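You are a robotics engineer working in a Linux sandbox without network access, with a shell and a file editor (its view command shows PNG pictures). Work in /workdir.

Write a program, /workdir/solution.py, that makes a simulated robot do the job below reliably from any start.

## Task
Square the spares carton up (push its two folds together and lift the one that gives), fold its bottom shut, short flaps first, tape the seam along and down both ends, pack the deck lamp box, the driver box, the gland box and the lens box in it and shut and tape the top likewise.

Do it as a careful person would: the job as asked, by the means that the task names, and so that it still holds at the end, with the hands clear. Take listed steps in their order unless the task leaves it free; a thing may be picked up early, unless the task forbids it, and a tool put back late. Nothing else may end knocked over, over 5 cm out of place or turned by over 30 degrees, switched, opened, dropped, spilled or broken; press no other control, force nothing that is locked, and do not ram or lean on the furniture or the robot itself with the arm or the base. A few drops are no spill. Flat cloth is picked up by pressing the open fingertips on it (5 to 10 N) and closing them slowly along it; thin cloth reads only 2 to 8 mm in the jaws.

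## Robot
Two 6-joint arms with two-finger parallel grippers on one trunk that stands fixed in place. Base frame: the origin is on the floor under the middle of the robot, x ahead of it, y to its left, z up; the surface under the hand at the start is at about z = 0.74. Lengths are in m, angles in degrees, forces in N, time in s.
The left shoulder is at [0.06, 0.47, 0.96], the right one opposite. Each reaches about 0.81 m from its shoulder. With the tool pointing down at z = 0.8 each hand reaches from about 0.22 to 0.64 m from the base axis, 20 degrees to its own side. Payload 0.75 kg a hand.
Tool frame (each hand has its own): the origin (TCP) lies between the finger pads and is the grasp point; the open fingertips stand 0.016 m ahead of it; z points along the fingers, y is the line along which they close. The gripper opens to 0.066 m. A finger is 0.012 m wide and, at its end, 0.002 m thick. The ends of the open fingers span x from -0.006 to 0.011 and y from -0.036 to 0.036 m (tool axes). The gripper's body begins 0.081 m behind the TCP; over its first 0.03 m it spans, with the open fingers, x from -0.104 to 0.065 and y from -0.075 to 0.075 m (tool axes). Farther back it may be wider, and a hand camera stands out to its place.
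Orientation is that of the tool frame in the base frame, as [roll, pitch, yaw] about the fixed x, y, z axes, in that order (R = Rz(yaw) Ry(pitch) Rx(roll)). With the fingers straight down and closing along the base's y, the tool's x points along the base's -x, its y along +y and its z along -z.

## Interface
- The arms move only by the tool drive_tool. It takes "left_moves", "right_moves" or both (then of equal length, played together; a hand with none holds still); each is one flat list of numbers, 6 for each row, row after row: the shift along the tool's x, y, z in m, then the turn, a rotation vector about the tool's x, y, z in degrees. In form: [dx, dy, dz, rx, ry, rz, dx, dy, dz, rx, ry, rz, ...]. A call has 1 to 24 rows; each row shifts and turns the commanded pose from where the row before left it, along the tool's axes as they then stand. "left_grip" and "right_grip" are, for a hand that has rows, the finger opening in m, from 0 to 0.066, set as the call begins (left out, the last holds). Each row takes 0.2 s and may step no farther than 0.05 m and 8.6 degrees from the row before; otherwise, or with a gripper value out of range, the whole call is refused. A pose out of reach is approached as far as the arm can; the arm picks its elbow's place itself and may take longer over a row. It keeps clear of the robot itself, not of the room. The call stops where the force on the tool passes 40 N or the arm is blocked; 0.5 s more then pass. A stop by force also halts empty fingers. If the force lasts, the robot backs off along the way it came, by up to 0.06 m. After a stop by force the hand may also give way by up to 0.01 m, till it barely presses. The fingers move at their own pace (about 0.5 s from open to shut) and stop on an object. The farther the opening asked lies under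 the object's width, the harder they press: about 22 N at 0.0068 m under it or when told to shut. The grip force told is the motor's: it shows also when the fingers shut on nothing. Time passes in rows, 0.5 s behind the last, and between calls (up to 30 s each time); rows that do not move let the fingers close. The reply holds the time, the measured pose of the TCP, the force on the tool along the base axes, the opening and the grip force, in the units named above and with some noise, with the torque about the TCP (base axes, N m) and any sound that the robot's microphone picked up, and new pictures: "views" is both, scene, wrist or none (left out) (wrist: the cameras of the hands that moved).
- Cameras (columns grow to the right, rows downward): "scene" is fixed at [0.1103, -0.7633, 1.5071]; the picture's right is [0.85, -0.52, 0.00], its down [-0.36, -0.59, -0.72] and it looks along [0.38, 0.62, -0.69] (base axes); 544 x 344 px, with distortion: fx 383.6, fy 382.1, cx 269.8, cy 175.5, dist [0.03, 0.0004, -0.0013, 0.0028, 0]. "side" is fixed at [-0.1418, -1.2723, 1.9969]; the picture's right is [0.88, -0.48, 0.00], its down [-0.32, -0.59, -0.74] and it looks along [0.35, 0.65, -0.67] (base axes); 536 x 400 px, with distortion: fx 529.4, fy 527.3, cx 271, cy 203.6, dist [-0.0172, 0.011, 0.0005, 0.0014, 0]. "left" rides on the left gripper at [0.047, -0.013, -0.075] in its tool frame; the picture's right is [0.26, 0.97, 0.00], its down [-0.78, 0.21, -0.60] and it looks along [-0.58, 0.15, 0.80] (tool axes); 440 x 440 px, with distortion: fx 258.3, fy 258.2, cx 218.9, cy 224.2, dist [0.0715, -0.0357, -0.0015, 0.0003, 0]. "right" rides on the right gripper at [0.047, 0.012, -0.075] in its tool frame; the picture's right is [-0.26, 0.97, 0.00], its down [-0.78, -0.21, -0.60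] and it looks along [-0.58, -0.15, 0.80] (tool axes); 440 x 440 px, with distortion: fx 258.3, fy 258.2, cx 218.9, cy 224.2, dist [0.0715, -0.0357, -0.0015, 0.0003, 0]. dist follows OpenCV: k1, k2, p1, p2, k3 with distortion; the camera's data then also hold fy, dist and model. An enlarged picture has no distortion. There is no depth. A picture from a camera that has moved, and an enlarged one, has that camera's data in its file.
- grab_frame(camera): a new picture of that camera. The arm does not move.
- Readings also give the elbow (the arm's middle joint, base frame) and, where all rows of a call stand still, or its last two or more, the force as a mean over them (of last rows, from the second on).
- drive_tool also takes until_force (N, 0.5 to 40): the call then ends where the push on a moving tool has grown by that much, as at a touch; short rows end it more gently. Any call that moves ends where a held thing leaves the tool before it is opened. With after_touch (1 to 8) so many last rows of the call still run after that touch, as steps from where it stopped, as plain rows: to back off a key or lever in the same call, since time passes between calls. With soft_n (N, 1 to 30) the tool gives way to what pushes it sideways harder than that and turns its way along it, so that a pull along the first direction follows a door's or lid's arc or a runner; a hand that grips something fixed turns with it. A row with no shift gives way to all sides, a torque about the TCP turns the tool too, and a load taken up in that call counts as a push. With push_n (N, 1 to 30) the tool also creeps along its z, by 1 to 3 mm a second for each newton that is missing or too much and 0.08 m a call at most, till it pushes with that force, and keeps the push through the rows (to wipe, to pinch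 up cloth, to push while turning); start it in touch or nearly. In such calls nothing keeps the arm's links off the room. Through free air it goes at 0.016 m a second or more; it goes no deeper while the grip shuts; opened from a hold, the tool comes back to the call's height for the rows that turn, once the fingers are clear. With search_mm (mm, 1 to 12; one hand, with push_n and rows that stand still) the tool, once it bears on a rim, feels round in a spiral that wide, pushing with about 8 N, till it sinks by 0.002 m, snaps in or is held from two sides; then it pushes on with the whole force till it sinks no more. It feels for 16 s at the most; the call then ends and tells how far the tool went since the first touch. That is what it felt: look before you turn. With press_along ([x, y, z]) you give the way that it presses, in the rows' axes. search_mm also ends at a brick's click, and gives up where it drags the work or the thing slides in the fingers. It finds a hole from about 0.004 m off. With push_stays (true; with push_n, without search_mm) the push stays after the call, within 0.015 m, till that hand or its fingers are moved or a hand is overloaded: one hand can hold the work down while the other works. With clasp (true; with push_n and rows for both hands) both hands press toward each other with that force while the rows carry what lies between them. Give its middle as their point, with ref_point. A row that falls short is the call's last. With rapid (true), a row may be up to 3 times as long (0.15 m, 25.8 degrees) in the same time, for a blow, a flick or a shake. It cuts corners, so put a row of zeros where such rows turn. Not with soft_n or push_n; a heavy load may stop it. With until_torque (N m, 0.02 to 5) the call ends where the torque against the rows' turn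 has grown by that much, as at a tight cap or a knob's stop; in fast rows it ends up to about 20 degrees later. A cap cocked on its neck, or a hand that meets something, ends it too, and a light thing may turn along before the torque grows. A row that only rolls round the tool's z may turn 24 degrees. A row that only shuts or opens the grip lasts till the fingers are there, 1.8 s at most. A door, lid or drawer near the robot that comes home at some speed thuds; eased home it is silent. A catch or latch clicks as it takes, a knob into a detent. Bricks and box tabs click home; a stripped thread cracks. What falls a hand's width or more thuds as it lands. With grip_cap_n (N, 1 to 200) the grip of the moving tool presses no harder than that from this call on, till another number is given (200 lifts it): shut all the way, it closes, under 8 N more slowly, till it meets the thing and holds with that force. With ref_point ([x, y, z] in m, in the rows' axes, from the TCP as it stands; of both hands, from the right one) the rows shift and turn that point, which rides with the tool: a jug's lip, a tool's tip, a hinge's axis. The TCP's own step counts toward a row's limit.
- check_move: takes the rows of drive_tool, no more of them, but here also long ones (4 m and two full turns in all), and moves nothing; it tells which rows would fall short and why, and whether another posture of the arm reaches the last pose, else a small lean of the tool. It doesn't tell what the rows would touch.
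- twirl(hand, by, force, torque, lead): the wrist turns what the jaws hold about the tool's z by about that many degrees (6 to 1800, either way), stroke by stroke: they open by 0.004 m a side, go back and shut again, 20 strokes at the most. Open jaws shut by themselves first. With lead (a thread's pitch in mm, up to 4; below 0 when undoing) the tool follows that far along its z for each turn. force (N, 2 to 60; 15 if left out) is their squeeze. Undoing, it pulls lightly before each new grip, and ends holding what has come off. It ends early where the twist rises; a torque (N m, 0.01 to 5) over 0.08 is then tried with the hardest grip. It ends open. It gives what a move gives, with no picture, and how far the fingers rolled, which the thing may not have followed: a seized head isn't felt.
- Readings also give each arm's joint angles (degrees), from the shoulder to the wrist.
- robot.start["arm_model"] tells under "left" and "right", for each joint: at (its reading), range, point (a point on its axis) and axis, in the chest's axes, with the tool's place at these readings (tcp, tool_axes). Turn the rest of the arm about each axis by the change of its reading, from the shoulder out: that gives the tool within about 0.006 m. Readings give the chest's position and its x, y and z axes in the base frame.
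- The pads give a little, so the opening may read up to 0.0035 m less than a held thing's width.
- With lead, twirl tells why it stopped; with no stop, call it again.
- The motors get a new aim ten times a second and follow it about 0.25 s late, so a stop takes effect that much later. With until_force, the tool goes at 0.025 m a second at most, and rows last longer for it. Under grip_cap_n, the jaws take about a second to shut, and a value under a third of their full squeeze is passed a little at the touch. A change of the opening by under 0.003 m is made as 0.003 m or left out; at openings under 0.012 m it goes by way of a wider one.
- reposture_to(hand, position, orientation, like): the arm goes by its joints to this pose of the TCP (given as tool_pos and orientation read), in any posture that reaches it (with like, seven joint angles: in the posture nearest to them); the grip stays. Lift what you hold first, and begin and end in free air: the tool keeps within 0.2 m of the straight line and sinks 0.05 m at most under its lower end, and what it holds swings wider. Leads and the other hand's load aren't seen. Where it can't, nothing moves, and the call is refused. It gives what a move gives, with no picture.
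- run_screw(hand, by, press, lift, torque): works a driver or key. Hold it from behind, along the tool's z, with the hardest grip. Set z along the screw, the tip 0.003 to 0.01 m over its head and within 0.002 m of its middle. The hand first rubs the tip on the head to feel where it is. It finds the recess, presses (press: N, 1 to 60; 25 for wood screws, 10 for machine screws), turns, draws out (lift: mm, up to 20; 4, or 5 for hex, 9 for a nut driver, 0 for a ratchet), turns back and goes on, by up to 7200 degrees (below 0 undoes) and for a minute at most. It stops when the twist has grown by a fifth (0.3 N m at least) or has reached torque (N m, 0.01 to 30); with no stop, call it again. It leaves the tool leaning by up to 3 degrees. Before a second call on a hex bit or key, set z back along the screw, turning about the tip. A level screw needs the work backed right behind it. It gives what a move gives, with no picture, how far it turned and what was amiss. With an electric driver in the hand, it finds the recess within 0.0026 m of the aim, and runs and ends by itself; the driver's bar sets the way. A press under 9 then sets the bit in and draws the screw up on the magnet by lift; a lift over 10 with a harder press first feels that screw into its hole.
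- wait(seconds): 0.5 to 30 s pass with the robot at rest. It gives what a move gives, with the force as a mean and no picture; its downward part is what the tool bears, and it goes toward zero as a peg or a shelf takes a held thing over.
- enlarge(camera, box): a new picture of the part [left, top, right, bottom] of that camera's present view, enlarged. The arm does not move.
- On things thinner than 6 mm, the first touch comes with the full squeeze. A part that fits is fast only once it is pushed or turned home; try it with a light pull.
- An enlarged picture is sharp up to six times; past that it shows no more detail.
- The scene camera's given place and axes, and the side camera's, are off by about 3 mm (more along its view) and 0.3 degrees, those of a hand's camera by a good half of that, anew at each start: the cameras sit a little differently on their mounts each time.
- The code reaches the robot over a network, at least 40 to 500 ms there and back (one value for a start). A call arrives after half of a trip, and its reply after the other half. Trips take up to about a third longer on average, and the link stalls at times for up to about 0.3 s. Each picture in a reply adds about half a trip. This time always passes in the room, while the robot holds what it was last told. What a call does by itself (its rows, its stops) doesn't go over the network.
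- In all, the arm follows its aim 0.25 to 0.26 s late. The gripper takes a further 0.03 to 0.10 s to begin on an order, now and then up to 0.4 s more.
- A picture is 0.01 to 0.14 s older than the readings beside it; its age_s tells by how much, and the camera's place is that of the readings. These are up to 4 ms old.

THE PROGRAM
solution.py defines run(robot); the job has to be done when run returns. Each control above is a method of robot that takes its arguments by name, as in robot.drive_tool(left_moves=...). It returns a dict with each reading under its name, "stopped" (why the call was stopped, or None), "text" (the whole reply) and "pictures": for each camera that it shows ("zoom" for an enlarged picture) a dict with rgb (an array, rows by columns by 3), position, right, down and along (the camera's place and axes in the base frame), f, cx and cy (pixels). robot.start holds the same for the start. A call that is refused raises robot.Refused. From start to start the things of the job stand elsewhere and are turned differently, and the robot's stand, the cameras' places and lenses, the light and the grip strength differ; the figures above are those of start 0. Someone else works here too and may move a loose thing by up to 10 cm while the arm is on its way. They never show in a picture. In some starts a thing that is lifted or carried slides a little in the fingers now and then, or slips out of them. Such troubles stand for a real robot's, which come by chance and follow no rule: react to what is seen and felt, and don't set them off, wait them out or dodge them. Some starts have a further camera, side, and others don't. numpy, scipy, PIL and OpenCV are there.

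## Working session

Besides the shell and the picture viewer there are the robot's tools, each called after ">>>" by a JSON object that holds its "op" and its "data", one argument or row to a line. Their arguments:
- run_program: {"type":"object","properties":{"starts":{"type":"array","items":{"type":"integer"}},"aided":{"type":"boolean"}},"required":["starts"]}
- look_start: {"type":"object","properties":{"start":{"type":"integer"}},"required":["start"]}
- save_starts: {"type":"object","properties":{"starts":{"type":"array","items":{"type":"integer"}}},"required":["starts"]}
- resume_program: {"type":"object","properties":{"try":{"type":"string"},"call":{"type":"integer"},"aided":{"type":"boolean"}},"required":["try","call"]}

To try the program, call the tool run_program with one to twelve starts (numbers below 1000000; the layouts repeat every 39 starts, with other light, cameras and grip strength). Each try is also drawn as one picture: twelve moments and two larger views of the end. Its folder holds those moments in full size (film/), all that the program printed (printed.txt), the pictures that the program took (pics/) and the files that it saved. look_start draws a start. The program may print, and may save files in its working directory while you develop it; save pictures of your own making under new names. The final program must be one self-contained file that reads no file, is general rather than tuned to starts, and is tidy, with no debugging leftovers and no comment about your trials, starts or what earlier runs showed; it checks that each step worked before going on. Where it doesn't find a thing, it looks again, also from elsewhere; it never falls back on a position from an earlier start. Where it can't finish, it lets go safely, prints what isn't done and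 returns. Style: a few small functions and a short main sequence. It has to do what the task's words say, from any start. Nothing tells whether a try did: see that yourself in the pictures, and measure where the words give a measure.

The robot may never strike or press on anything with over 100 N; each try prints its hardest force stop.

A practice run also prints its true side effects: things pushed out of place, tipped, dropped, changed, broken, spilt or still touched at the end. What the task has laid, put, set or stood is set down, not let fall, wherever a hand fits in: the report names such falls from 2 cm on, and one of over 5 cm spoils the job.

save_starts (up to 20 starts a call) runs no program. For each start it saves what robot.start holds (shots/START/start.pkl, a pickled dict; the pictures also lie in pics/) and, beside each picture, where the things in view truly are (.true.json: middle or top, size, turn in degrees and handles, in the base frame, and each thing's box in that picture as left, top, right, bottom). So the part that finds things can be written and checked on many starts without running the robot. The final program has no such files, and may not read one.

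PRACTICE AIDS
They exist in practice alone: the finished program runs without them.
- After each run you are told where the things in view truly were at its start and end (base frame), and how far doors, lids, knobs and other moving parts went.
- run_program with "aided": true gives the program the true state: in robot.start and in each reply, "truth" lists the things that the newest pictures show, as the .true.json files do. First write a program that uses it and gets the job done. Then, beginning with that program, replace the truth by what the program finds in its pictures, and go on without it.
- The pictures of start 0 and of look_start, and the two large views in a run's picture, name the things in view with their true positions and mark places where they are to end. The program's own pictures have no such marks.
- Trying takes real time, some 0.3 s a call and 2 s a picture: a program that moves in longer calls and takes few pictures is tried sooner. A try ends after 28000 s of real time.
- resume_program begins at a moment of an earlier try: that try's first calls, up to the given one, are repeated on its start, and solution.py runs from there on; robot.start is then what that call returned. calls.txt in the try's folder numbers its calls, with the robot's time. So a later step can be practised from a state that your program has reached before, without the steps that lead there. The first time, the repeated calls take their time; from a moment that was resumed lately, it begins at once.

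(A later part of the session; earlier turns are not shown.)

```bash
cd /workdir/dev; cat sight.py survey.py things.py
```

```text
# ------------------------------------------------------------------- sight

SPANS = (40, 28, 18, 12, 8, 5, 4)


class View:
    """A picture, its camera, and how far off that camera may be from where it is said to be."""

    def __init__(self, picture):
        self.eye = vec(*picture["position"])
        self.axes = np.column_stack([picture[key] for key in ("right", "down", "along")])
        self.lens = np.array([[picture["f"], 0, picture["cx"]],
                              [0, picture.get("fy", picture["f"]), picture["cy"]], [0, 0, 1]])
        self.dist = vec(*picture.get("dist", [0] * 5))
        self.hand, self.doubt, self.off = None, np.repeat((0.4, 0.003), 3), np.zeros(6)
        self.rgb = cv2.GaussianBlur(picture["rgb"].astype(np.float32), (0, 0), 0.8) + 2
        red, green, blue = np.log(self.rgb).transpose(2, 0, 1)
        self.tint, self.hue = red - blue, red - 2 * green + blue

    def mount(self, hand, q):
        self.hand, self.q, self.read = hand, q, (self.eye, self.axes)

    def correct(self, errors):
        eye, self.axes = corrected(self.hand, self.q, errors, self.read)
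        self.eye, self.off = eye + self.axes @ errors[9:], np.zeros(6)

    def camera(self, off=None):
        off = self.off if off is None else off
        return self.eye + off[3:], spin(off[:3]) @ self.axes

    def pixels(self, points):
        eye, axes = self.camera()
        local = (points - eye) @ axes
        x, y = np.moveaxis(local[..., :2] / np.maximum(local[..., 2:], 1e-3), -1, 0)
        k1, k2, p1, p2, _ = self.dist
        r2 = np.minimum(x * x + y * y, 1.8)
        gain = 1 + k1 * r2 + k2 * r2 * r2
        return (self.lens[0, 2] + self.lens[0, 0] * (x * gain + 2 * p1 * x * y + p2 * (r2 + 2 * x * x)),
                self.lens[1, 2] + self.lens[1, 1] * (y * gain + 2 * p2 * x * y + p1 * (r2 + 2 * y * y)))

    def sample(self, image, points):
        """The image's values where the points appear; NaN outside it."""
        columns, rows = self.pixels(points)
        return ndimage.map_coordinates(image, [rows, columns], order=1, cval=np.nan)

    def hide(self, panels):
        """Black out what these panels cover."""
        cover = np.zeros(self.tint.shape, np.uint8)
        cv2.fillConvexPoly(cover, cv2.convexHull(np.column_stack(self.pixels(panels.reshape(-1, 3))).astype(np.int32)), 1)
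        self.rgb[cover > 0], self.tint[cover > 0], self.hue[cover > 0] = 2, 0, 0

    def card(self):
        """1 on card or tape, 0 on other things, NaN on the dark robot."""
        bright = self.rgb[..., 0] > 90
        counts, levels = np.histogram(self.tint[bright], 60, (0.2, 0.8))
        counts = ndimage.gaussian_filter1d(counts.astype(float), 2)
        level = levels[24 + np.argmax(np.sqrt(counts[24:]) * (1 + np.sqrt(counts[:36])) ** 0.3)]
        share = np.clip((self.tint - level) / 0.2 + 1.1, 0, 1) * (np.abs(self.hue + 0.1) < 0.3)
        return self.unless_robot(share)

    def unless_robot(self, image):
        light, grey = self.rgb.max(2), np.hypot(self.tint, self.hue)
        robot = (light < 45) & (grey < 0.6) | (light < 85) & (grey < 0.25)
        return np.where(ndimage.binary_dilation(ndimage.binary_opening(robot, iterations=3), iterations=2), np.nan, image)

    def colour(self, tint, hue, least):
        """1 where the picture has more than the least share of this colour."""
        share = (self.tint * tint + self.hue * hue - 1.5 * np.abs(self.tint * hue - self.hue * tint)) / (tint ** 2 + hue ** 2)
        return np.clip((share - least) / 0.15, 0, 1) * (self.rgb.max(2) > 35)

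    def thing(self, near):
        """1 on what is unlike both card and the table around the place."""
        ring = vec(*near[:2], TABLE) + [radius * heading(az) for radius in (0.07, 0.1, 0.13) for az in range(0, 360, 10)]
        layers = (self.tint, self.hue, np.log(self.rgb.max(2)))
        table = np.array([self.sample(layer, ring) for layer in layers]).T
        table = table[(np.abs(table[:, :2] - (0.3, -0.1)) < 0.17).all(1)]
        if len(table) < 6:
            return np.zeros_like(self.tint)
        tint, hue, light = (layer - level for layer, level in zip(layers, np.median(table, 0)))
        unlike = np.max([tint / 0.5, -tint / 0.16, np.abs(hue) / 0.22, light / 0.35], 0)
        return self.unless_robot(np.clip(2 * unlike - 1.5, 0, 1))


def panel(corner, one, other):
    return np.array([corner, corner + one, corner + one + other, corner + other])


def block(middle, axes, size):
    """The six faces of a cuboid."""
    e = (axes * size).T
    return np.array([panel(middle - e.sum(0) / 2 + far * e[i], e[i - 1], e[i - 2])
                     for i in range(3) for far in (0, 1)])


def drum(middle, axes, radius, length):
    """A cylinder about the third axis."""
    return np.concatenate([block(middle, axes @ spin(Z * angle), (2 * radius, 0.398 * radius, length))
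                           for angle in np.arange(0, 180, 22.5)])


def hits(panels, eye, rays):
    """For each ray the multiple of it at which it first meets a panel; infinite if it meets none."""
    one, other = panels[:, 1] - panels[:, 0], panels[:, 3] - panels[:, 0]
    inverse = np.linalg.inv(np.stack([one, other, np.cross(one, other)], -1))
    start, along = np.einsum("fij,fj->fi", inverse, eye - panels[:, 0]), np.einsum("fij,nj->nfi", inverse, rays)
    far = -start[:, 2] / np.where(along[..., 2] == 0, 1e-12, along[..., 2])
    at = start[:, :2] + far[..., None] * along[..., :2]
    return np.where((far > 0) & (np.abs(at - 0.5) <= 0.5).all(-1), far, np.inf).min(1)


def edge_points(panels, count=14):
    edges = np.roll(panels, -1, 1) - panels
    points = panels[:, :, None] + edges[:, :, None] * ((np.arange(count) + 0.5) / count)[:, None]
    return points.reshape(-1, 3), np.repeat(edges.reshape(-1, 3), count, 0)


def match_outline(view, image, panels, span):
    """Where the thing's outline lies in the image, searched within span pixels of the model's."""
    eye, axes = view.camera()
    points, edges = edge_points(panels)
    rays, across = points - eye, np.cross(points - eye, edges)
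    length = np.linalg.norm(across, axis=1) / np.linalg.norm(rays, axis=1)
    across /= (length * view.lens[0, 0] + 1e-12)[:, None]
    ahead, behind = (np.isfinite(hits(panels, eye, rays + k * across)) for k in (1, -1))
    index = np.flatnonzero(ahead != behind)
    across = across[index] * np.where(behind[index], 1, -1)[:, None]
    steps = np.arange(-span - 4, span + 5)
    values = view.sample(image, points[index, None] + across[:, None] * steps[:, None])
    windows = np.lib.stride_tricks.sliding_window_view(values, 9, axis=1)
    contrast = np.nan_to_num(windows @ vec(1, 1, 1, 1, 0, -1, -1, -1, -1) / 4)
    best = np.argmax(contrast - 0.3 * np.abs(steps[4:-4]) / span, 1)
    rows = np.arange(len(index))
    found, in_sight = contrast[rows, best] > 0.55, np.isfinite(windows[:, span]).all(1)
    offset = np.nan_to_num(steps[4 + best] + windows[rows, best, 2:7].sum(1) - 2.5)
    normals = np.cross(rays[index] + across * offset[:, None], edges[index])
    normals /= np.linalg.norm(normals, axis=1, keepdims=True)
    weight = length[index] / np.linalg.norm(rays[index], axis=1)
    good = found & in_sight & (np.abs(offset) < 2.2)
    return index[found], normals[found] @ axes, np.sqrt(weight[found]), weight[good].sum(), weight[in_sight].sum()


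def fit(views, images, model, guess, spread, spans=SPANS):
    """Model values, refined with the cameras, whose outline fits the images; and the share of it that does."""
    count, doubts = len(guess), np.concatenate([spread] + [view.doubt for view in views])
    x = np.concatenate([np.zeros(count)] + [view.off / view.doubt for view in views])
    for span in spans:
        panels = model(guess + x[:count] * spread)
        matches = [match_outline(view, image, panels, span) for view, image in zip(views, images)]

        def misfit(x):
            points, parts = edge_points(model(guess + x[:count] * spread))[0], [x]
            for view, off, (index, normals, weight, _, _) in zip(views, (x * doubts)[count:].reshape(-1, 6), matches):
                eye, axes = view.camera(off)
                local = (points[index] - eye) @ axes
                error = view.lens[0, 0] * (local * normals).sum(1) / np.linalg.norm(local, axis=1)
                parts.append(0.8 * weight * error / (1 + (4 * error / span) ** 2) ** 0.25)
            return np.concatenate(parts)

        x = least_squares(misfit, x, method="lm", max_nfev=5 * (len(x) + 1), diff_step=None).x
        for view, off in zip(views, (x * doubts)[count:].reshape(-1, 6)):
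            view.off = off
    good, in_sight = np.sum([match[3:] for match in matches], 0)
    return guess + x[:count] * spread, good / (in_sight + 0.2)


# ------------------------------------------------------------------ survey

LONG, SHORT, TALL, FLAP = 0.22, 0.15, 0.102, 0.076
ERROR_SIZES = vec(0.9, 0.6, 0.6, 2.7, 2.7, 2.7, 0.005, 0.005, 0.003, 0.0018, 0.0018, 0.0018)
HOME = {"left": (vec(0.33, 0.28, 1.0), aim(-40, 80)), "right": (vec(0.33, -0.36, 1.0), aim(20, 80))}


def flat_model(place):
    """The flat carton; its place is that of the middle of its lower long wall."""
    middle, f, u = vec(*place[:2], TABLE), heading(place[2]), heading(place[2] + 90)
    return np.array([panel(middle - half * f + start * u + low * Z, 2 * half * f, length * u + rise * Z)
                     for half, start, low, length, rise in (
                         (0.127, -0.108, 0.002, 0.216, 0), (0.123, -0.036, 0.0105, 0.142, -0.005),
                         (0.127, -0.258, 0.011, 0.216, 0.002), (0.123, -0.256, 0.006, 0.142, -0.005),
                         (0.05, -0.261, 0.007, 0.372, -0.003))])


def flat_middle(place):
    return vec(*place[:2], TABLE) - 0.075 * heading(place[2] + 90)


def plan(views, images, height, cell, low=(0.05, -0.9), high=(0.8, 0.45)):
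    """The images as seen from above on a level, and the places of the cells."""
    places = np.stack(np.meshgrid(*[np.arange(a, b, cell) for a, b in zip(low, high)], TABLE + height), -1)[:, :, 0]
    values = np.array([view.sample(image, places) for view, image in zip(views, images)])
    known = np.isfinite(values).sum(0)
    return np.where(known, np.nansum(values, 0) / np.maximum(known, 1), np.nan), places


def find_patch(seen, places, size, yaws):
    """Middle and turn of the rectangle that best fits what is seen from above."""
    cell = places[0, 1, 0] - places[0, 0, 0]
    half = int(0.8 * max(size) / cell)
    x, y = np.meshgrid(*[np.arange(-half, half + 1) * cell] * 2)
    best = (-np.inf,)
    for yaw in yaws:
        beyond = np.maximum(np.abs(x * cos(yaw) + y * sin(yaw)) - size[0] / 2,
                            np.abs(y * cos(yaw) - x * sin(yaw)) - size[1] / 2)
        kernel = (beyond < 0) * 2.0 - (beyond < 0.2 * min(size))
        score = cv2.filter2D(np.nan_to_num(seen - 0.5), -1, kernel / (beyond < 0).sum())
        best = max(best, (score.max(), *places.reshape(-1, 3)[score.argmax()][:2], yaw))
    return vec(*best[1:])


def spot_flat(views):
    rough = find_patch(*plan(views, [view.card() for view in views], 0.01, 0.01), (0.25, 0.37), range(-48, 60, 6))
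    return rough + 0.075 * heading(rough[2] + 90)


def viewing_pose(hand, target, az, el, roll, distance):
    """Tool pose from which the hand's camera sees the target, above the fingers, from that direction."""
    sight = vec(-0.7, -0.15 * MIRROR[hand], 0.7)
    axes = aim(az, el, roll) @ spin(unit(np.cross(sight, Z)) * np.degrees(np.arccos(unit(sight)[2])))
    return target - axes @ (unit(sight) * distance + vec(0.047, 0.012 * MIRROR[hand], -0.075)), axes


def nearest_viewing_pose(hand, target, az, el, distance):
    """The pose with the most similar view that the arm reaches with ease."""
    def reached(change):
        pose = viewing_pose(hand, target, az + change[0], el + change[1], 0, distance + change[2] / 400)
        return pose if stretch(hand, pose) < REACH - 0.015 and best_posture(hand, [pose])[0] > 5 else None

    changes = sorted(itertools.product(range(-60, 61, 10), range(-24, 13, 6), range(-16, 81, 16)), key=norm)
    for pose in filter(None, map(reached, changes)):
        return pose
    raise Failed(f"a place is out of the {hand} camera's sight")


def viewpoints(hand, target, count):
    """Poses in free air that see the target with the wrist in the most different postures."""
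    options = []
    for turn, el, roll, distance in itertools.product((-50, -25, 0, 25, 50), (42, 58, 75), range(-135, 225, 45),
                                                      (0.36, 0.44, 0.52)):
        pose = viewing_pose(hand, target, azimuth(target - SHOULDER[hand]) + turn, el, roll, distance)
        wrist = pose[0] - HAND * pose[1][:, 2]
        room, q = best_posture(hand, [pose])
        if room > 10 and abs(q[4]) > 20 and min(pose[0][2] + 0.06, wrist[2]) > 0.99 and 0.22 < pose[0][0] < 0.47 > wrist[0]:
            options.append((np.r_[q, distance * 500, el], pose))
    chosen = [min(options, key=lambda o: o[0][6] - o[0][7])]
    while len(chosen) < count:
        chosen.append(max(options, key=lambda o: min(norm((o[0] - c[0])[3:6] * (1, 1.5, 0.7)) for c in chosen)
                          - 0.6 * o[0][6] + o[0][7]))
    return [pose for _, pose in sorted(chosen, key=lambda o: o[0][5])]


def arm_errors(views, place):
    """Errors of both arms, and the flat carton's place, that make the views fitted to it agree."""
    middle, sizes = flat_middle(place), np.concatenate([ERROR_SIZES, ERROR_SIZES, (0.05, 0.05, 10)])
    seen = [view.camera() for view in views]

    def misfit(x):
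        values, parts = x * sizes, [x]
        for view, (eye, axes) in zip(views, seen):
            view.correct(values[:12] if view.hand == "left" else values[12:24])
            turn = view.axes @ axes.T
            error = np.concatenate([turn_of(turn @ spin(-Z * values[26])) / 0.6,
                                    (view.eye + turn @ (middle - eye) - flat_middle(place + values[24:])) / 0.0015])
            parts.append(error / (1 + error @ error / 12) ** 0.25)
        return np.concatenate(parts)

    x = least_squares(misfit, np.zeros(27)).x
    agreeing = np.linalg.norm(misfit(x)[27:].reshape(-1, 6), axis=1) < 5
    return (x * sizes)[:12], (x * sizes)[12:24], place + (x * sizes)[24:], agreeing


def loose_fit(view, place):
    """Fit a view of an uncalibrated hand to the flat carton."""
    view.doubt, image, tries = np.repeat((4, 0.02), 3), view.card(), []
    for guess in (place, spot_flat([view])):
        eye, axes = view.camera(np.zeros(6))
        turn = spin(Z * (place[2] - guess[2]))
        shift = flat_middle(place) + turn @ (eye - flat_middle(guess)) - eye
        view.off = np.concatenate([turn_of(turn), shift])
        tries.append((fit([view], [image], flat_model, place, np.full(3, 1e-6))[1] - 0.01 * len(tries), view.off))
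    quality, view.off = max(tries, key=lambda t: t[0])
    view.doubt = np.repeat((0.5, 0.002), 3)
    return quality


def calibrate(rig):
    """Find the flat carton and, from pictures of it, how far the arms truly are from their readings."""
    for hand in HANDS:
        rig.reposture(hand, HOME[hand])
    for _ in range(3):
        rig.reposture("right", viewing_pose("right", vec(0.38, -0.28, TABLE), 20, 66, 0, 0.47))
        views = [rig.look("right"), rig.look("scene")]
        place, views = spot_flat(views), []
        for hand in ("right", "left"):
            for pose in viewpoints(hand, flat_middle(place), 6):
                rig.reposture(hand, pose)
                views.append(rig.look(hand))
            rig.reposture(hand, HOME[hand])
        good = [view for view in views if loose_fit(view, place) > 0.85]
        *errors, place, agreeing = arm_errors(good, place)
        if all(sum(view.hand == hand for view in itertools.compress(good, agreeing)) >= 4 for hand in HANDS):
            for hand, values in zip(HANDS, errors):
                rig.arms[hand].errors = values
                rig.arms[hand].reset(rig.reading)
            return place
    raise Failed("the flat carton wasn't found")


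# ------------------------------------------------------------------ things

LYING, BOTTOM_UP, ON_SIDE, UPRIGHT = range(4)
MIDDLE_HEIGHT = (0.077, 0.127, 0.077, 0.053)
BOXES = {"lens box": vec(0.088, 0.044, 0.026), "deck lamp box": vec(0.052, 0.052, 0.042),
         "gland box": vec(0.066, 0.05, 0.032), "driver box": vec(0.075, 0.046, 0.03)}
GUN_HEIGHT, ROLLER, GUN_GRASP = TABLE + 0.029, vec(0.1415, -0.05, 0), tips(vec(-0.042, -0.018, -0.023), aim(0, 95, 180))
END = {"left": 1, "right": -1}
PARKING_Y = 0.285


class Places:
    """Where the work is done: x, y and the carton's heading; farther out where the table's edge is."""

    def __init__(self, edge):
        out = max(edge - 0.18, 0) / 2
        self.squaring, self.bottom_up, self.on_side, self.upright, self.packing = out * X + (
            (0.33, -0.03, 90), (0.335, -0.05, 90), (0.355, -0.06, 95), (0.335, -0.04, 95), (0.335, 0.035, 100))
        self.taping = vec(0.315, -0.125, 112) + out * vec(1, 0.3, 160)
        self.parking = np.arange(max(edge + 0.045, 0.285), 0.605, 0.002)


class Carton:
    """Where the carton is, and how many quarter turns it has made about its long side."""

    def __init__(self, stance, x, y, az, shear=0.0, *flaps):
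        self.stance, self.place, self.az, self.shear, self.flaps = stance, vec(x, y, az), az, shear, flaps or (0, 0, 0, 0)
        self.along, self.across = heading(az), heading(az - 90)
        self.rim = MIDDLE_HEIGHT[stance] + 0.05

    def at(self, along, across, height):
        return vec(*self.place[:2], TABLE + height) + along * self.along + across * self.across

    def near(self, place, tolerance):
        return norm((self.place - place) / tolerance) < 1

    def folded(self, short, long):
        return Carton(self.stance, *self.place, 0, short, short, long, long)

    def model(self):
        axes = np.column_stack([self.along, self.across, Z * cos(self.shear) + self.along * sin(self.shear)])
        if self.stance in (LYING, ON_SIDE):
            width = 0.254 if self.stance == LYING else 0.179
            return block(self.at(0, width / 2 - 0.127, 0) + 0.0775 * axes[:, 2], axes, (0.229, width, 0.155))
        hinges = [(end * 0.113 * self.along, 0.074 * self.across) for end in (1, -1)]
        hinges += [(end * 0.077 * self.across, 0.112 * self.along) for end in (1, -1)]
        flaps = [panel(self.at(0, 0, self.rim) + out - half, 2 * half, FLAP * (Z * cos(angle) - unit(out) * sin(angle)))
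                 for (out, half), angle in zip(hinges, self.flaps)]
        return np.concatenate([block(self.at(0, 0, self.rim / 2 + 0.001), axes, (0.229, 0.155, self.rim + 0.002)), flaps])

    def toward(self, place, share):
        return Carton(self.stance, *(self.place + share * (vec(*place) - self.place)))


def gun_model(middle, axes):
    roll = drum(middle + axes @ vec(0.034, 0.0095, 0), axes, 0.053, 0.05)
    handle = block(middle + axes @ vec(-0.089, -0.018, 0), axes, (0.129, 0.022, 0.034))
    tape = panel(middle + axes @ vec(0.074, 0.044, -0.024), axes @ vec(0.072, -0.082, 0), axes @ vec(0, 0, 0.048))
    return np.concatenate([roll, handle, [tape]])
```

```bash
cd /workdir/dev; cat find.py
```

```text
# ------------------------------------------------------------------- finding

RED, ORANGE, BLUE, GREEN = (1.15, 1.0, 0.18), (1.5, -0.45, 0.45), (-1.05, 0, 0.25), (-0.5, -1.05, 0.2)
COLOURS = {"lens box": RED, "deck lamp box": BLUE, "gland box": ORANGE, "driver box": GREEN}


def patches(view, image, height, size, low, high):
    """Middles of the strongest patches of about that size on a level."""
    seen, places = plan([view], [image], height, 0.005, low, high)
    seen = ndimage.gaussian_filter(np.nan_to_num(seen), size / 0.015, mode="constant")
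    peaks = (seen == ndimage.maximum_filter(seen, 15)) & (seen > 0.015)
    return places[peaks][np.argsort(-seen[peaks])[:3], :2]


def face_points(face, count):
    one, other = np.meshgrid(*[np.linspace(0.03, 0.97, count)] * 2)
    return face[0] + one.reshape(-1, 1) * (face[1] - face[0]) + other.reshape(-1, 1) * (face[3] - face[0])


def best_fit(views, images, model, guesses, spread, spans=SPANS, enough=0.88):
    """Values and quality of the best of the fits from several guesses."""
    best = (None, -1)
    for guess in guesses:
        best = max(best, fit([copy.copy(view) for view in views], images, model, guess, spread, spans), key=lambda f: f[1])
        if best[1] > enough:
            break
    return best


def spot_box(name, view, low=(0.15, -0.35), high=(0.8, 0.45)):
    """Place and turn of a box on the table, if the view shows it."""
    size, colours = BOXES[name], {other: view.colour(*colour) for other, colour in COLOURS.items()}

    def model(place):
        return block(vec(*place[:2], TABLE + size[2] / 2), spin(Z * place[2]), size)

    for near in patches(view, colours[name], size[2], 0.06, low, high):
        image, scale = view.thing(near), view.lens[0, 0] / norm(view.eye - vec(*near, TABLE)) / 1000
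        seen, places = plan([view], [image], size[2] * 0.7, 0.003, near - 0.07, near + 0.07)
        seen[np.linalg.norm(places[..., :2] - near, axis=2) > 0.066] = 0
        rough = find_patch(seen, places, size[:2] + 0.008, range(0, 180, 15))
        guesses = [rough + (0, 0, turn) for turn in (0, 90, 45)] + [vec(*near, rough[2])]
        place, quality = best_fit([view], [image], model, guesses, vec(0.02, 0.02, 30),
                                  [int(mm * scale) + 3 for mm in (16, 10, 6, 3, 2)])
        top = face_points(model(place)[-1], 16)
        if quality > 0.6 and np.isfinite(view.sample(image, 1.2 * top - 0.2 * top.mean(0))).mean() > 0.95:
            shares = {other: np.mean(view.sample(colour, top)) for other, colour in colours.items()}
            if max(shares, key=shares.get) == name and np.mean(view.sample(view.tint, top) < 0.22) > 0.25:
                return place
    return None


def spot_gun(view, low=(0.18, -0.9), high=(0.72, -0.3)):
    """Place and turn of the tape gun on the table, if the view shows it."""
    def model(place):
        return gun_model(vec(*place[:2], GUN_HEIGHT), spin(Z * place[2]))

    colours = np.maximum(view.colour(*RED), view.colour(*ORANGE))
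    for near in patches(view, colours, 0.04, 0.1, low, high):
        image, scale = view.thing(near), view.lens[0, 0] / norm(view.eye - vec(*near, TABLE)) / 1000

        def handle(yaw):
            points = vec(*near, TABLE + 0.04) + np.linspace((-0.18, -0.027, 0), (-0.075, -0.027, 0), 12) @ spin(Z * yaw).T
            return np.nansum(view.sample(colours + 0.3 * image, points))

        yaw = max(range(-180, 180, 4), key=handle)
        guess = vec(*near, yaw) - spin(Z * yaw) @ vec(0.034, 0.0095, 0)
        place, quality = best_fit([view], [image], model, [guess + (0, 0, turn) for turn in (0, 8, -8)],
                                  vec(0.02, 0.02, 15), [int(mm * scale) + 3 for mm in (25, 14, 8, 4, 2)])
        if quality > 0.55:
            return place
    return None


def open_fingers(rig, *hands):
    if any(rig.width(hand) < OPEN - 0.005 for hand in hands):
        rig.grip(**{hand: OPEN for hand in hands})


def look_at(rig, target, distance, **directions):
    """Views of the target by the named hands, each along its azimuth and elevation."""
    rig.travel(**{hand: [nearest_viewing_pose(hand, target, *direction, distance)] for hand, direction in directions.items()})
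    open_fingers(rig, *directions)
    return [rig.look(hand) for hand in directions]


def views_from_both_sides(rig, target):
    for az, el, distance in ((58, 50, 0.43), (42, 60, 0.46), (70, 45, 0.46)):
        yield look_at(rig, target, distance, left=(-az, el), right=(az, el))


def find_table_edge(rig):
    """How far ahead the table begins."""
    for y, az in ((0.15, -50), (0.25, -20), (0.1, -75)):
        view, = look_at(rig, vec(0.36, y, TABLE), 0.48, left=(az, 62))
        seen, places = plan([view], [view.tint], 0, 0.004, (0.11, 0.12), (0.4, 0.38))
        rise = np.convolve(np.median(np.nan_to_num(seen), 0), np.repeat((0.2, -0.2), 5), "valid")
        if rise.max() > 0.12:
            return places[0, rise.argmax() + 5, 0] - 0.002
    raise Failed("the table's edge wasn't found")


def find_boxes(rig, names, carton=None):
    boxes, sights = {}, [(0.36, 0.15, -50), (0.36, 0.25, -45), (0.48, 0.05, -60), (0.44, 0.25, -15), (0.3, 0.05, -20),
                         (0.42, -0.08, -75), (0.52, 0.2, -35)]
    for x, y, az in sights[1:] + sights[:1] if carton else sights:
        view, = look_at(rig, vec(x, y, TABLE), 0.48, left=(az, 62))
        if carton:
            view.hide(carton.model())
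        places = {name: spot_box(name, view) for name in names if name not in boxes}
        boxes.update({name: place for name, place in places.items() if place is not None})
        if len(boxes) == len(names):
            break
    return boxes


def find_gun(rig):
    for x, y, az in ((0.42, -0.6, -10), (0.42, -0.45, 15), (0.4, -0.7, -35), (0.32, -0.55, 0)):
        place = spot_gun(*look_at(rig, vec(x, y, TABLE), 0.44, right=(az, 64)))
        if place is not None:
            return place
    raise Failed("the tape gun wasn't found")


def see_held_gun(rig, carton):
    """The right tool's pose on the gun that it holds, as the left camera shows it."""
    def grasp(values):
        return GUN_GRASP[0] + values[:3], aim(0, 95 + values[3], 180)

    def model(values):
        (point, axes), (at, turn) = rig.at("right"), grasp(values)
        return gun_model(point - axes @ turn.T @ at, axes @ turn.T)

    for turn, el in ((0, 35), (-12, 45), (8, 28)):
        view, = look_at(rig, rig.at("right")[0] - 0.04 * Z, 0.45, left=(carton.az + 180 + turn, el))
        image = view.unless_robot(np.maximum(view.colour(*RED), view.colour(*ORANGE)))
        values, quality = best_fit([view], [image], model, [vec(-0.004, 0, 0, el) for el in (0, -15, 10, -35)],
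                                   vec(0.008, 0.001, 0.004, 15), (24, 14, 8, 5, 4), 0.6)
        if quality > 0.4:
            return grasp(values)
    raise Failed("the tape gun wasn't seen in the hand")


def see_flat(rig, flat):
    for views in views_from_both_sides(rig, flat.at(-0.075, 0, 0.05)):
        place, quality = best_fit(views, [view.card() for view in views], flat_model,
                                  [flat.place - (0, 0, 90), spot_flat(views)], vec(0.03, 0.03, 10))
        if quality > 0.75:
            return Carton(LYING, *place + (0, 0, 90))
    raise Failed("the flat carton wasn't found")


def see_carton(rig, *expected):
    """The carton as it is, given what it may be like; it keeps the views that showed it."""
    for views in views_from_both_sides(rig, expected[0].at(0, 0, 0.1)):
        images, fits = [view.card() for view in views], []
        rough = find_patch(*plan(views, images, 0.08, 0.01), (0.25, 0.19), np.arange(-40, 41, 10) + expected[0].az)
        for guess in expected:
            values, quality = best_fit(
                views, images, lambda values: Carton(guess.stance, *values).model(),
                [vec(*place, guess.shear, *guess.flaps) for place in (guess.place, rough)],
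                vec(0.03, 0.03, 10, 12 if guess.stance == LYING else 0.01, 6, 6, 12, 12), enough=0.8)
            fits.append((quality, Carton(guess.stance, *values)))
            if quality > 0.82:
                break
        quality, carton = max(fits, key=lambda f: f[0])
        if quality > 0.65:
            carton.views = views
            return carton
    raise Failed("the carton wasn't found")


def boxes_inside(rig, carton):
    """The boxes whose colours show inside the open carton."""
    floor = face_points(panel(carton.at(-0.09, -0.06, 0.035), 0.18 * carton.along, 0.12 * carton.across), 40)
    found = set()
    for az, el in ((-60, 88), (-20, 82), (-80, 80)):
        view, = look_at(rig, carton.at(0, 0, 0.03), 0.44, left=(az, el))
        shares = {name: np.nanmean(view.sample(view.colour(*colour), floor)) for name, colour in COLOURS.items()}
        rig.shares = shares
        found |= {name for name, share in shares.items() if share > 0.012}
        if len(found) == len(BOXES):
            break
    return found


def is_taped(carton):
    """Whether the long flaps are shut, and tape lies along the seam and down both ends."""
    def share(views, places):
        def looks(view, across):
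            points = np.array([carton.at(along, across, carton.rim + height) for along, height in places])
            return np.array([view.sample(layer, points) for layer in (view.tint, np.log(view.rgb[..., 0]))])

        change = [looks(view, 0) - (looks(view, 0.05) + looks(view, -0.05)) / 2 for view in views]
        return np.mean(np.any([(np.abs(tint) > 0.18) | (light > 0.13) for tint, light in change], 0))

    shares = [share(carton.views, [(along, 0.002) for along in np.linspace(-0.1, 0.1, 21)])]
    shares += [share([view], [(END[view.hand] * 0.115, -depth) for depth in np.linspace(0.008, 0.034, 8)]) for view in carton.views]
    carton.shares = shares
    return min(carton.flaps[2:]) > 80 and min(shares) > 0.8
```

```bash
cd /workdir/dev; cat steps.py
```

```text
# ------------------------------------------------------------------- steps

def for_both(path_of):
    return {hand: path_of(hand) for hand in HANDS}


def part(paths, start, end=None):
    return {hand: path[start:end] for hand, path in paths.items()}


def hover(grasp):
    return moved(grasp, 0.03 * Z - 0.08 * grasp[1][:, 2])


def close_in(rig, hand, place, spot, grasp_at, lift):
    """Put the open fingers round a thing, after a look from just above; gives the grasp."""
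    grasp = grasp_at(place)
    for _ in range(3):
        rig.travel(**{hand: [hover(grasp), up(grasp, 0.05), grasp, up(grasp, lift)]})
        open_fingers(rig, hand)
        aimed, place = grasp, spot(rig.look(hand), place[:2] - 0.15, place[:2] + 0.15)
        grasp = None if place is None else grasp_at(place)
        if grasp is None:
            break
        if steps_between(aimed, grasp, 0.02, 15) == 1:
            rig.move(**{hand: [up(grasp, 0.05), grasp]}, step=0.025)
            rig.settle(**{hand: grasp})
            return grasp
    raise Failed("a thing is no longer where it was seen")


def drag_flat(rig, flat, place):
    """Press on the flat carton and slide it to where both hands can work on it."""
    places = [flat.toward(place, share) for share in np.linspace(0, 1, 6)]
    path = [tips(c.at(-0.06, 0, 0.012), aim(c.az - 30, 72)) for c in places]
    rig.travel(right=[up(path[0], 0.1), *path])
    rig.move(right=up(path[0], 0.015))
    rig.move(right=[up(pose, -0.012) for pose in path], step=0.02, turn=4)
    rig.shift(right=Z * 0.1)


def fold_hook(flat, angle, ahead, down, lean=28):
    """Right fingertip at the flat carton's free fold, once that is lifted by the angle."""
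    point = flat.at(ahead - 0.112 - 0.15 * cos(angle), -0.02, 0.15 * sin(angle) + 0.002 - down)
    axes = spin(-flat.along * lean) @ aim(flat.az, 88, -45)
    return tips(point + 0.033 * axes[:, 1] * np.sign(axes[:, 1] @ flat.along) + 0.006 * axes[:, 0], axes)


def square_up(rig, flat):
    """The left hand backs one fold; the right pushes the other toward it, lifts it and bends it past square."""
    def backing(el, back=0.0, height=0.0):
        return tips(flat.at(0.111 + back, 0, height), aim(flat.az + 180, el))

    low = {"left": backing(72, 0.024), "right": fold_hook(flat, 0, -0.021, 0.002)}
    rig.travel(left=[up(low["left"], 0.1), low["left"]],
               right=[up(low["right"], 0.1), low["right"], fold_hook(flat, 90, 0, 0, 12), fold_hook(flat, 135, 0, 0, 12)])
    rig.move(**for_both(lambda hand: up(low[hand], 0.015)))
    rig.move(left=up(low["left"], -0.003), right=up(low["right"], -0.005), step=0.007)
    left, right = (rig.at(hand)[0][2] - low[hand][0][2] + 0.001 for hand in HANDS)

    def hooks(*rows):
        return [up(fold_hook(flat, *row), right) for row in rows]

    rig.move(left=up(low["left"], left), right=up(low["right"], right))
    rig.move(left=backing(72, 0, left), step=0.01, right=hooks(
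        (0, 0, 0.002), *[(angle, ahead, 0.002) for angle, ahead in (
            (0, 0.018), (7, 0.018), (15, 0.015), (20, 0.013), (30, 0.01), (40, 0.008), (50, 0.007))]))
    rig.move(left=[backing(el, 0, left + 0.001 * i) for i, el in enumerate((62, 54, 48, 45), 1)], step=0.01,
             right=hooks((60, 0.006, 0.002, 24), (70, 0.005, 0.005, 18), (80, 0.004, 0.01, 12), (88, 0.002, 0.016, 12)))
    rig.move(left=[moved(rig.goal("left"), out * flat.along + rise * Z) for out, rise in ((0.03, 0.01), (0.13, 0.15))])
    rig.move(right=hooks(*[(angle, 0.002, 0.016, 12) for angle in (100, 110, 120, 130, 135)]), step=0.01, rest=15)
    rig.move(right=hooks(*[(angle, 0, 0.008, 12) for angle in (125, 115, 105, 95)],
                         (85, 0, -0.01, 12), (80, 0, -0.06, 12)), step=0.01)


CLASP_POINT = ((0, 0.09), (0, 0.128), (-0.02, 0.09))


def tumble(rig, carton, place):
    """Clasp the end walls, lift the carton, roll it forward by a quarter turn and set it down at the place."""
    stance = carton.stance
    offset = vec(*CLASP_POINT[stance]) - (0, MIDDLE_HEIGHT[stance])
    wide, high = ((-0.127, 0.127), (-0.077, 0.077), (-0.127, 0.053))[stance], ((-0.077, 0.077), (-0.127, 0.053))[stance % 2]

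    def pose(hand, share, gap, lift=0.0, el=12):
        c, angle = carton.toward(place, share), 90 * share
        roll = np.array([[cos(angle), sin(angle)], [-sin(angle), cos(angle)]])
        across, height = roll @ offset - (0, min(roll[1] @ corner for corner in itertools.product(wide, high)))
        axes = aim(c.az + 180, 12) if hand == "left" else spin(c.along * (angle - 55)) @ aim(c.az, el)
        return tips(c.at(END[hand] * gap / 2, across, height + lift), axes)

    paths = for_both(lambda hand: [
        pose(hand, 0, 0.4, 0.12, 25), pose(hand, 0, 0.29), pose(hand, 0, 0.24), pose(hand, 0, 0.211),
        *[pose(hand, share, 0.211, 0.025) for share in np.linspace(0, 1, 7)],
        pose(hand, 1, 0.211), pose(hand, 1, 0.29), pose(hand, 1, 0.4, 0.12, 25)])
    rig.travel(**paths)
    rig.move(**part(paths, 1, 3), grips={"left": 0, "right": OPEN})
    rig.move(**part(paths, 3, 4), step=0.007)
    rig.move(**part(paths, 4, 11), step=0.02, turn=5)
    rig.move(**part(paths, 11, 13), step=0.01)
    rig.move(**part(paths, 13))


def slide(rig, carton, place):
    """Pinch both upright short flaps and slide the carton to the place."""
    def pinch(hand, share):
        c = carton.toward(place, share)
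        return tips(c.at(END[hand] * 0.121, 0, c.rim + 0.044), spin(-c.across * END[hand] * 12) @ aim(c.az - 90, 90))

    paths = for_both(lambda hand: [up(pinch(hand, 0), 0.07), *[pinch(hand, share) for share in np.linspace(0, 1, 5)],
                                   up(pinch(hand, 1), 0.07)])
    rig.travel(**paths)
    rig.move(**part(paths, 1, 2), grips=for_both(lambda hand: OPEN), step=0.02)
    rig.grip(left=0, right=0)
    rig.move(**part(paths, 2, 6), step=0.015, turn=4)
    rig.grip(left=OPEN, right=OPEN)
    rig.move(**part(paths, 6))


def on_flap(hinge, inward, angle, radius, off):
    """A point off the outside of a flap that is folded inward by the angle."""
    return hinge + radius * (Z * cos(angle) + inward * sin(angle)) + off * (Z * sin(angle) - inward * cos(angle))


def fold_short_flaps(rig, carton):
    """Bend both short flaps well past flat, so that they stay down when they spring back."""
    def pose(hand, angle, el, radius=0.042, off=0.005):
        inward = -END[hand] * carton.along
        return tips(on_flap(carton.at(END[hand] * 0.112, 0, carton.rim - 0.004), inward, angle, radius, off),
                    aim(azimuth(inward), el, 55))

    paths = for_both(lambda hand: [up(pose(hand, 0, 50, 0.055, 0.035), 0.06), *[pose(hand, *row) for row in (
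        (0, 50, 0.055, 0.03), (0, 50, 0.055), (25, 50, 0.052), (50, 55, 0.048), (75, 62, 0.045), (100, 68), (120, 72),
        (136, 76), (149, 82), (110, 72), (85, 72), (80, 72, 0.042, 0.125))]])
    rig.travel(**paths)
    rig.move(**part(paths, 1, 2), grips=for_both(lambda hand: 0))
    rig.move(**part(paths, 2, 10), step=0.01, turn=4)
    rig.call("wait", seconds=5)
    rig.move(**part(paths, 10, 12), step=0.012, turn=4)
    rig.move(**part(paths, 12))


def fold_long_flaps(rig, carton):
    """Fold both long flaps flat; they spring back half way."""
    def pose(hand, angle, off=0.007):
        hinge = carton.at(0, END[hand] * 0.076, carton.rim)
        return tips(on_flap(hinge, -END[hand] * carton.across, angle, 0.052, off),
                    aim(carton.az + 160, 45, 90) if hand == "left" else aim(carton.az - 20, 55, 90))

    paths = for_both(lambda hand: [
        up(pose(hand, 0, 0.037), 0.07), pose(hand, 0, 0.032),
        *[pose(hand, angle) for angle in (0, 12, 25, 40, 55, 72, 88, 70, 45)], up(pose(hand, 30, 0.027), 0.06)])
    rig.travel(**paths)
    rig.move(**part(paths, 1, 2), grips=for_both(lambda hand: 0))
    folded = rig.follow(**part(paths, 2, 9))
    rig.call("wait", seconds=3)
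    rig.move(**part(paths, 9, 11), step=0.012)
    rig.move(**part(paths, 11))
    return folded


# ---------------------------------------------------------------- tape gun

GUN_MIDDLE, GUN_MASS, GUN_SQUEEZE = vec(0.02, 0, 0), 0.43, 24
WALL, LEG = 0.126, 0.046


class Roller:
    """The roller of the held tape gun. Its rows give its place along the seam, its height over the top,
    and how the handle leans ahead and aside."""

    def __init__(self, rig, carton, grasp):
        self.rig, self.carton, self.grasp, self.row = rig, carton, grasp, vec(-0.17, 0.035, -40, 0)

    def pose(self, row):
        c, (along, height, lean, aside) = self.carton, row
        axes = spin(c.along * aside) @ spin(-c.across * lean) @ np.column_stack([-Z, -c.along, -c.across])
        return c.at(along, 0, c.rim + 0.002 + height) + axes @ (self.grasp[0] - ROLLER), axes @ self.grasp[1]

    def path(self, *rows):
        return [self.pose(row) for a, b in zip((self.row, *rows), rows)
                for row in np.linspace(a, b, int(abs(b[2] - a[2]) / 8) + 2)[1:]]

    def go(self, *rows, step=0.008):
        """Follow the rows; tells whether tape was heard to come off the roll."""
        self.rig.heard = ""
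        self.rig.move(right=self.path(*rows), step=step, turn=4.5)
        self.row = vec(*rows[-1])
        return "rip" in self.rig.heard

    def nudge(self, along=0.0, height=0.0):
        return self.go(self.row + (along, height, 0, 0))

    def height(self):
        (point, axes), (at, turn) = self.rig.at("right"), self.grasp
        return (point + axes @ turn.T @ (ROLLER - at))[2] - self.carton.at(0, 0, self.carton.rim + 0.002)[2]


def on_gun(place):
    return vec(*place[:2], GUN_HEIGHT) + spin(Z * place[2]) @ GUN_GRASP[0], spin(Z * place[2]) @ GUN_GRASP[1]


def lifted(grasp):
    """High over the grasp, and no farther out than the arm reaches there."""
    out = (grasp[0] - SHOULDER["right"]) * (1, 1, 0)
    return moved(grasp, 0.3 * Z - unit(out) * max(norm(out) - 0.43, 0))


def take_gun(rig, home):
    """Pick the gun up by its handle; gives the pose in which it is to be put back."""
    grasp = close_in(rig, "right", find_gun(rig), spot_gun, on_gun, 0.15)
    rig.grip(right=0, squeeze=GUN_SQUEEZE)
    if not 0.019 < rig.width("right") < 0.027:
        raise Failed("the fingers missed the tape gun's handle")
    arm = rig.arms["right"]
    arm.load, arm.taken_from = (GUN_MASS, GUN_GRASP[1].T @ (GUN_MIDDLE - GUN_GRASP[0])), home or grasp
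    rig.move(right=up(grasp, 0.15), step=0.015)
    rig.move(right=lifted(grasp), step=0.025)
    return home or grasp


def carrying(azimuth, pitch=10):
    """Joint angles that hold the right hand high, its jaws pointing upward by the pitch."""
    return vec(azimuth, -25, 125, 0, -10 - pitch, 0)


def right_the_gun(rig, carton):
    """Point the jaws upward till the drooping gun has sunk square to them, and bring it to the carton."""
    roller, pitch = Roller(rig, carton, GUN_GRASP), 58
    for _ in range(3):
        rig.swing("right", carrying(0, pitch))
        rig.call("wait", seconds=1.5)
        rig.reposture("right", *roller.path(roller.row, (-WALL, -LEG, -65, 6), (0, 0, 0, 0), (WALL, 0, 78, 15)))
        roller.grasp = see_held_gun(rig, carton)
        droop = np.degrees(np.arcsin(roller.grasp[1][0, 2]))
        if droop < 4:
            return roller
        pitch = min(pitch + droop + 5, 88)
    raise Failed("the tape gun sits askew in the hand")


def return_gun(rig):
    pose = rig.arms["right"].taken_from
    rig.swing("right", carrying(rig.arms["right"].q[0] - 10))
    rig.swing("right", carrying(0))
    rig.reposture("right", lifted(pose), up(pose, 0.16), pose)
    rig.move(right=up(pose, 0.16), step=0.03)
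    rig.move(right=up(pose, 0.002), step=0.01)
    rig.arms["right"].load = NO_LOAD
    rig.move(right=pose)
    rig.release("right")
    rig.move(right=up(pose, 0.15))


def hold_flaps(rig, carton):
    """Press both long flaps flat with the open left fingers, either side of the seam."""
    path = [tips(carton.at(0.01, 0, carton.rim + height), aim(carton.az + 180, 45)) for height in (0.1, 0.055, -0.03)]
    rig.travel(left=path)
    rig.move(left=path[1], grips={"left": OPEN})
    rig.move(left=path[2], step=0.008)
    if rig.at("left")[0][2] > path[2][0][2] + 0.046:
        raise Failed("the flaps don't lie flat")


def hold_aside(rig, carton):
    """Move the left hand's hold off the seam, out of the roller's way."""
    def pose(along, across, height):
        return tips(carton.at(along, across, carton.rim + height), aim(carton.az + 118, 38))

    rig.move(left=[up(rig.goal("left"), 0.07), pose(0.07, 0.07, 0.04), pose(0.04, 0.058, 0.02)], grips={"left": 0})
    rig.move(left=pose(0.04, 0.058, -0.03), step=0.01)


def tape_first_end(roller):
    """Push the roller against the near end till the tape takes, roll it up the wall and onto the top."""
    lean = -62 if roller.carton.stance == UPRIGHT else -70
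    roller.go(roller.row, (-WALL - 0.02, -LEG, lean, 6), step=0.02)
    for push in (0.019, *[0.003] * 9):
        if roller.nudge(push):
            break
    along = roller.row[0] + 0.003
    roller.go((along, -LEG, lean, 6), (along + 0.001, -0.025, -70, 6), (along + 0.002, 0, -70, 6),
              (-0.112, 0.022, -65, 0), (-0.11, 0.022, 0, 0), (-0.104, 0.02, 0, 0))


def tape_along(roller, to):
    """Bear down on the roller and run it along the seam."""
    for _ in range(4):
        missing = 0.013 - (roller.height() - roller.row[1])
        if missing > 0.002:
            roller.nudge(height=-missing)
    roller.go((to, roller.row[1], 0, 0))


def tape_second_end(rig, roller):
    """Push the roller against the far end: the gun turns in the jaws, so that it runs down the wall. Then cut."""
    shut = rig.width("right")
    roller.go((0.1, 0.011, 10, 0), (0.108, 0.011, 65, 0), (0.13, 0.005, 78, 8), (0.136, -0.013, 78, 15), (0.106, -0.013, 78, 15))
    while roller.row[0] > 0.07 and rig.width("right") < shut + 0.0034:
        roller.nudge(-0.006)
    roller.grasp, roller.row = (roller.grasp[0], spin(Z * 15) @ roller.grasp[1]), vec(WALL + 0.01, -LEG, 60, 15)
    roller.go((0.16, -0.035, 55, 5), (0.2, -0.035, 35, -5), (0.25, -0.03, 15, -5), (0.19, 0.03, 5, 0), step=0.012)


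def lay_tape(rig, carton):
    roller = right_the_gun(rig, carton)
    hold_flaps(rig, carton)
    tape_first_end(roller)
    tape_along(roller, -0.05)
    hold_aside(rig, carton)
    tape_along(roller, 0.03)
    tape_along(roller, 0.098)
    tape_second_end(rig, roller)
    return_gun(rig)
    rig.shift(left=0.1 * Z + 0.06 * carton.along)


# ------------------------------------------------------------------- boxes

PACKING_EL, FLOOR, EASY_SPOT = 65, 0.008, vec(0.42, 0.15)
# In the carton: where each box comes down, where it is slid to, and its place across.
PACKING = {"lens box": (0.028, 0.028, 0.022), "deck lamp box": (-0.028, 0.026, 0.036),
           "gland box": (0.026, 0.026, -0.031), "driver box": (-0.031, -0.031, 0.026)}


def box_grasp(name, place, els=(90, 80, 70, 60, 50), ahead=0.0, height=0.012):
    """The best grasp across the box that the left arm reaches, if any."""
    options = []
    for el, turn in itertools.product(els, range(0, 360, 90 if name == "deck lamp box" else 180)):
        az = place[2] + turn
        grasp = tips(vec(*place[:2], TABLE + height) + ahead * heading(az), aim(az, el))
        if within_reach("left", [hover(grasp), up(grasp, 0.05), grasp]):
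            options.append((abs(wrap(az - azimuth(grasp[0] - SHOULDER["left"]))) / 20 - el, grasp))
    return min(options, key=lambda o: o[0])[1] if options else None


def packing_grasp(name, place):
    return box_grasp(name, place, [PACKING_EL], 0.036 - abs(PACKING[name][2]), BOXES[name][2] - 0.011)


def take_box(rig, name, place, grasp_at, lift):
    grasp = close_in(rig, "left", place, partial(spot_box, name), partial(grasp_at, name), lift)
    rig.grip(left=0)
    if not -0.005 < rig.width("left") - BOXES[name][1] < 0.004:
        raise Failed(f"the fingers missed the {name}")
    rig.arms["left"].taken_from = grasp
    rig.move(left=up(grasp, lift))
    return grasp


def set_box_down(rig, pose):
    rig.travel(left=[up(pose, 0.08), pose])
    rig.move(left=[up(pose, 0.015), up(pose, 0.001)], step=0.015)
    rig.release("left")
    rig.move(left=up(pose, 0.1))


def drag_box(rig, name, place):
    """Press on a box that the left hand can't get round, and slide it toward a spot where it can."""
    way = vec(*(EASY_SPOT - place[:2]), 0)
    start = vec(*place[:2], TABLE + BOXES[name][2]) - 0.005 * unit(way)
    points = [start + share * way * min(1, 0.14 / norm(way)) for share in (0, 0.5, 1)]
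    for el, hand, inward in itertools.product((70, 60, 50, 44, 38), HANDS, (False, True)):
        path = [tips(point, aim(190 if inward else azimuth(point - SHOULDER[hand]), el)) for point in points]
        path = [up(path[0], 0.08), up(path[0], 0.012), *[up(pose, -0.009) for pose in path], up(path[-1], 0.09)]
        if within_reach(hand, path):
            rig.travel(**{hand: path})
            rig.move(**{hand: path[1:5]}, step=0.012, grips={hand: 0.018})
            rig.move(**{hand: path[5]})
            return rig.travel(right=[HOME["right"]])
    raise Failed(f"the {name} is out of reach")


def park(rig, name, boxes, places):
    """Stand the box out of the carton's way, by the left arm; gives its new place."""
    if box_grasp(name, boxes[name]) is None:
        return drag_box(rig, name, boxes[name])
    grasp = take_box(rig, name, boxes[name], box_grasp, 0.08)
    x = max(places.parking, key=lambda x: min([0.08] + [norm((x, PARKING_Y) - place[:2])
                                                        for other, place in boxes.items() if other != name]))
    el = np.degrees(np.arcsin(min(-grasp[1][2, 2], 1)))
    set_box_down(rig, tips(vec(x, PARKING_Y, TABLE + 0.012), aim(-90, el)))
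    return vec(x, PARKING_Y, 90)


def pack(rig, name, place, carton):
    """Set the box down in the carton, clear of where the short flaps will be bent in."""
    first, last, across = PACKING[name]
    side, height = np.sign(across), max(FLOOR + BOXES[name][2] - 0.011, 0.028)

    def pose(along, lift):
        return tips(carton.at(along, side * 0.036, height + lift), aim(carton.az - 90 * side, PACKING_EL))

    way = [pose(first, 0.19), pose(first, 0.02), pose(first, 0.003), pose(last, 0.002)]
    take_box(rig, name, place, packing_grasp, 0.2)
    rig.travel(left=way)
    rig.move(left=way[1], step=0.025)
    rig.move(left=way[2:], step=0.01)
    rig.release("left", BOXES[name][1] + 0.008)
    rig.move(left=pose(last, 0.18), step=0.025)
    return True
```

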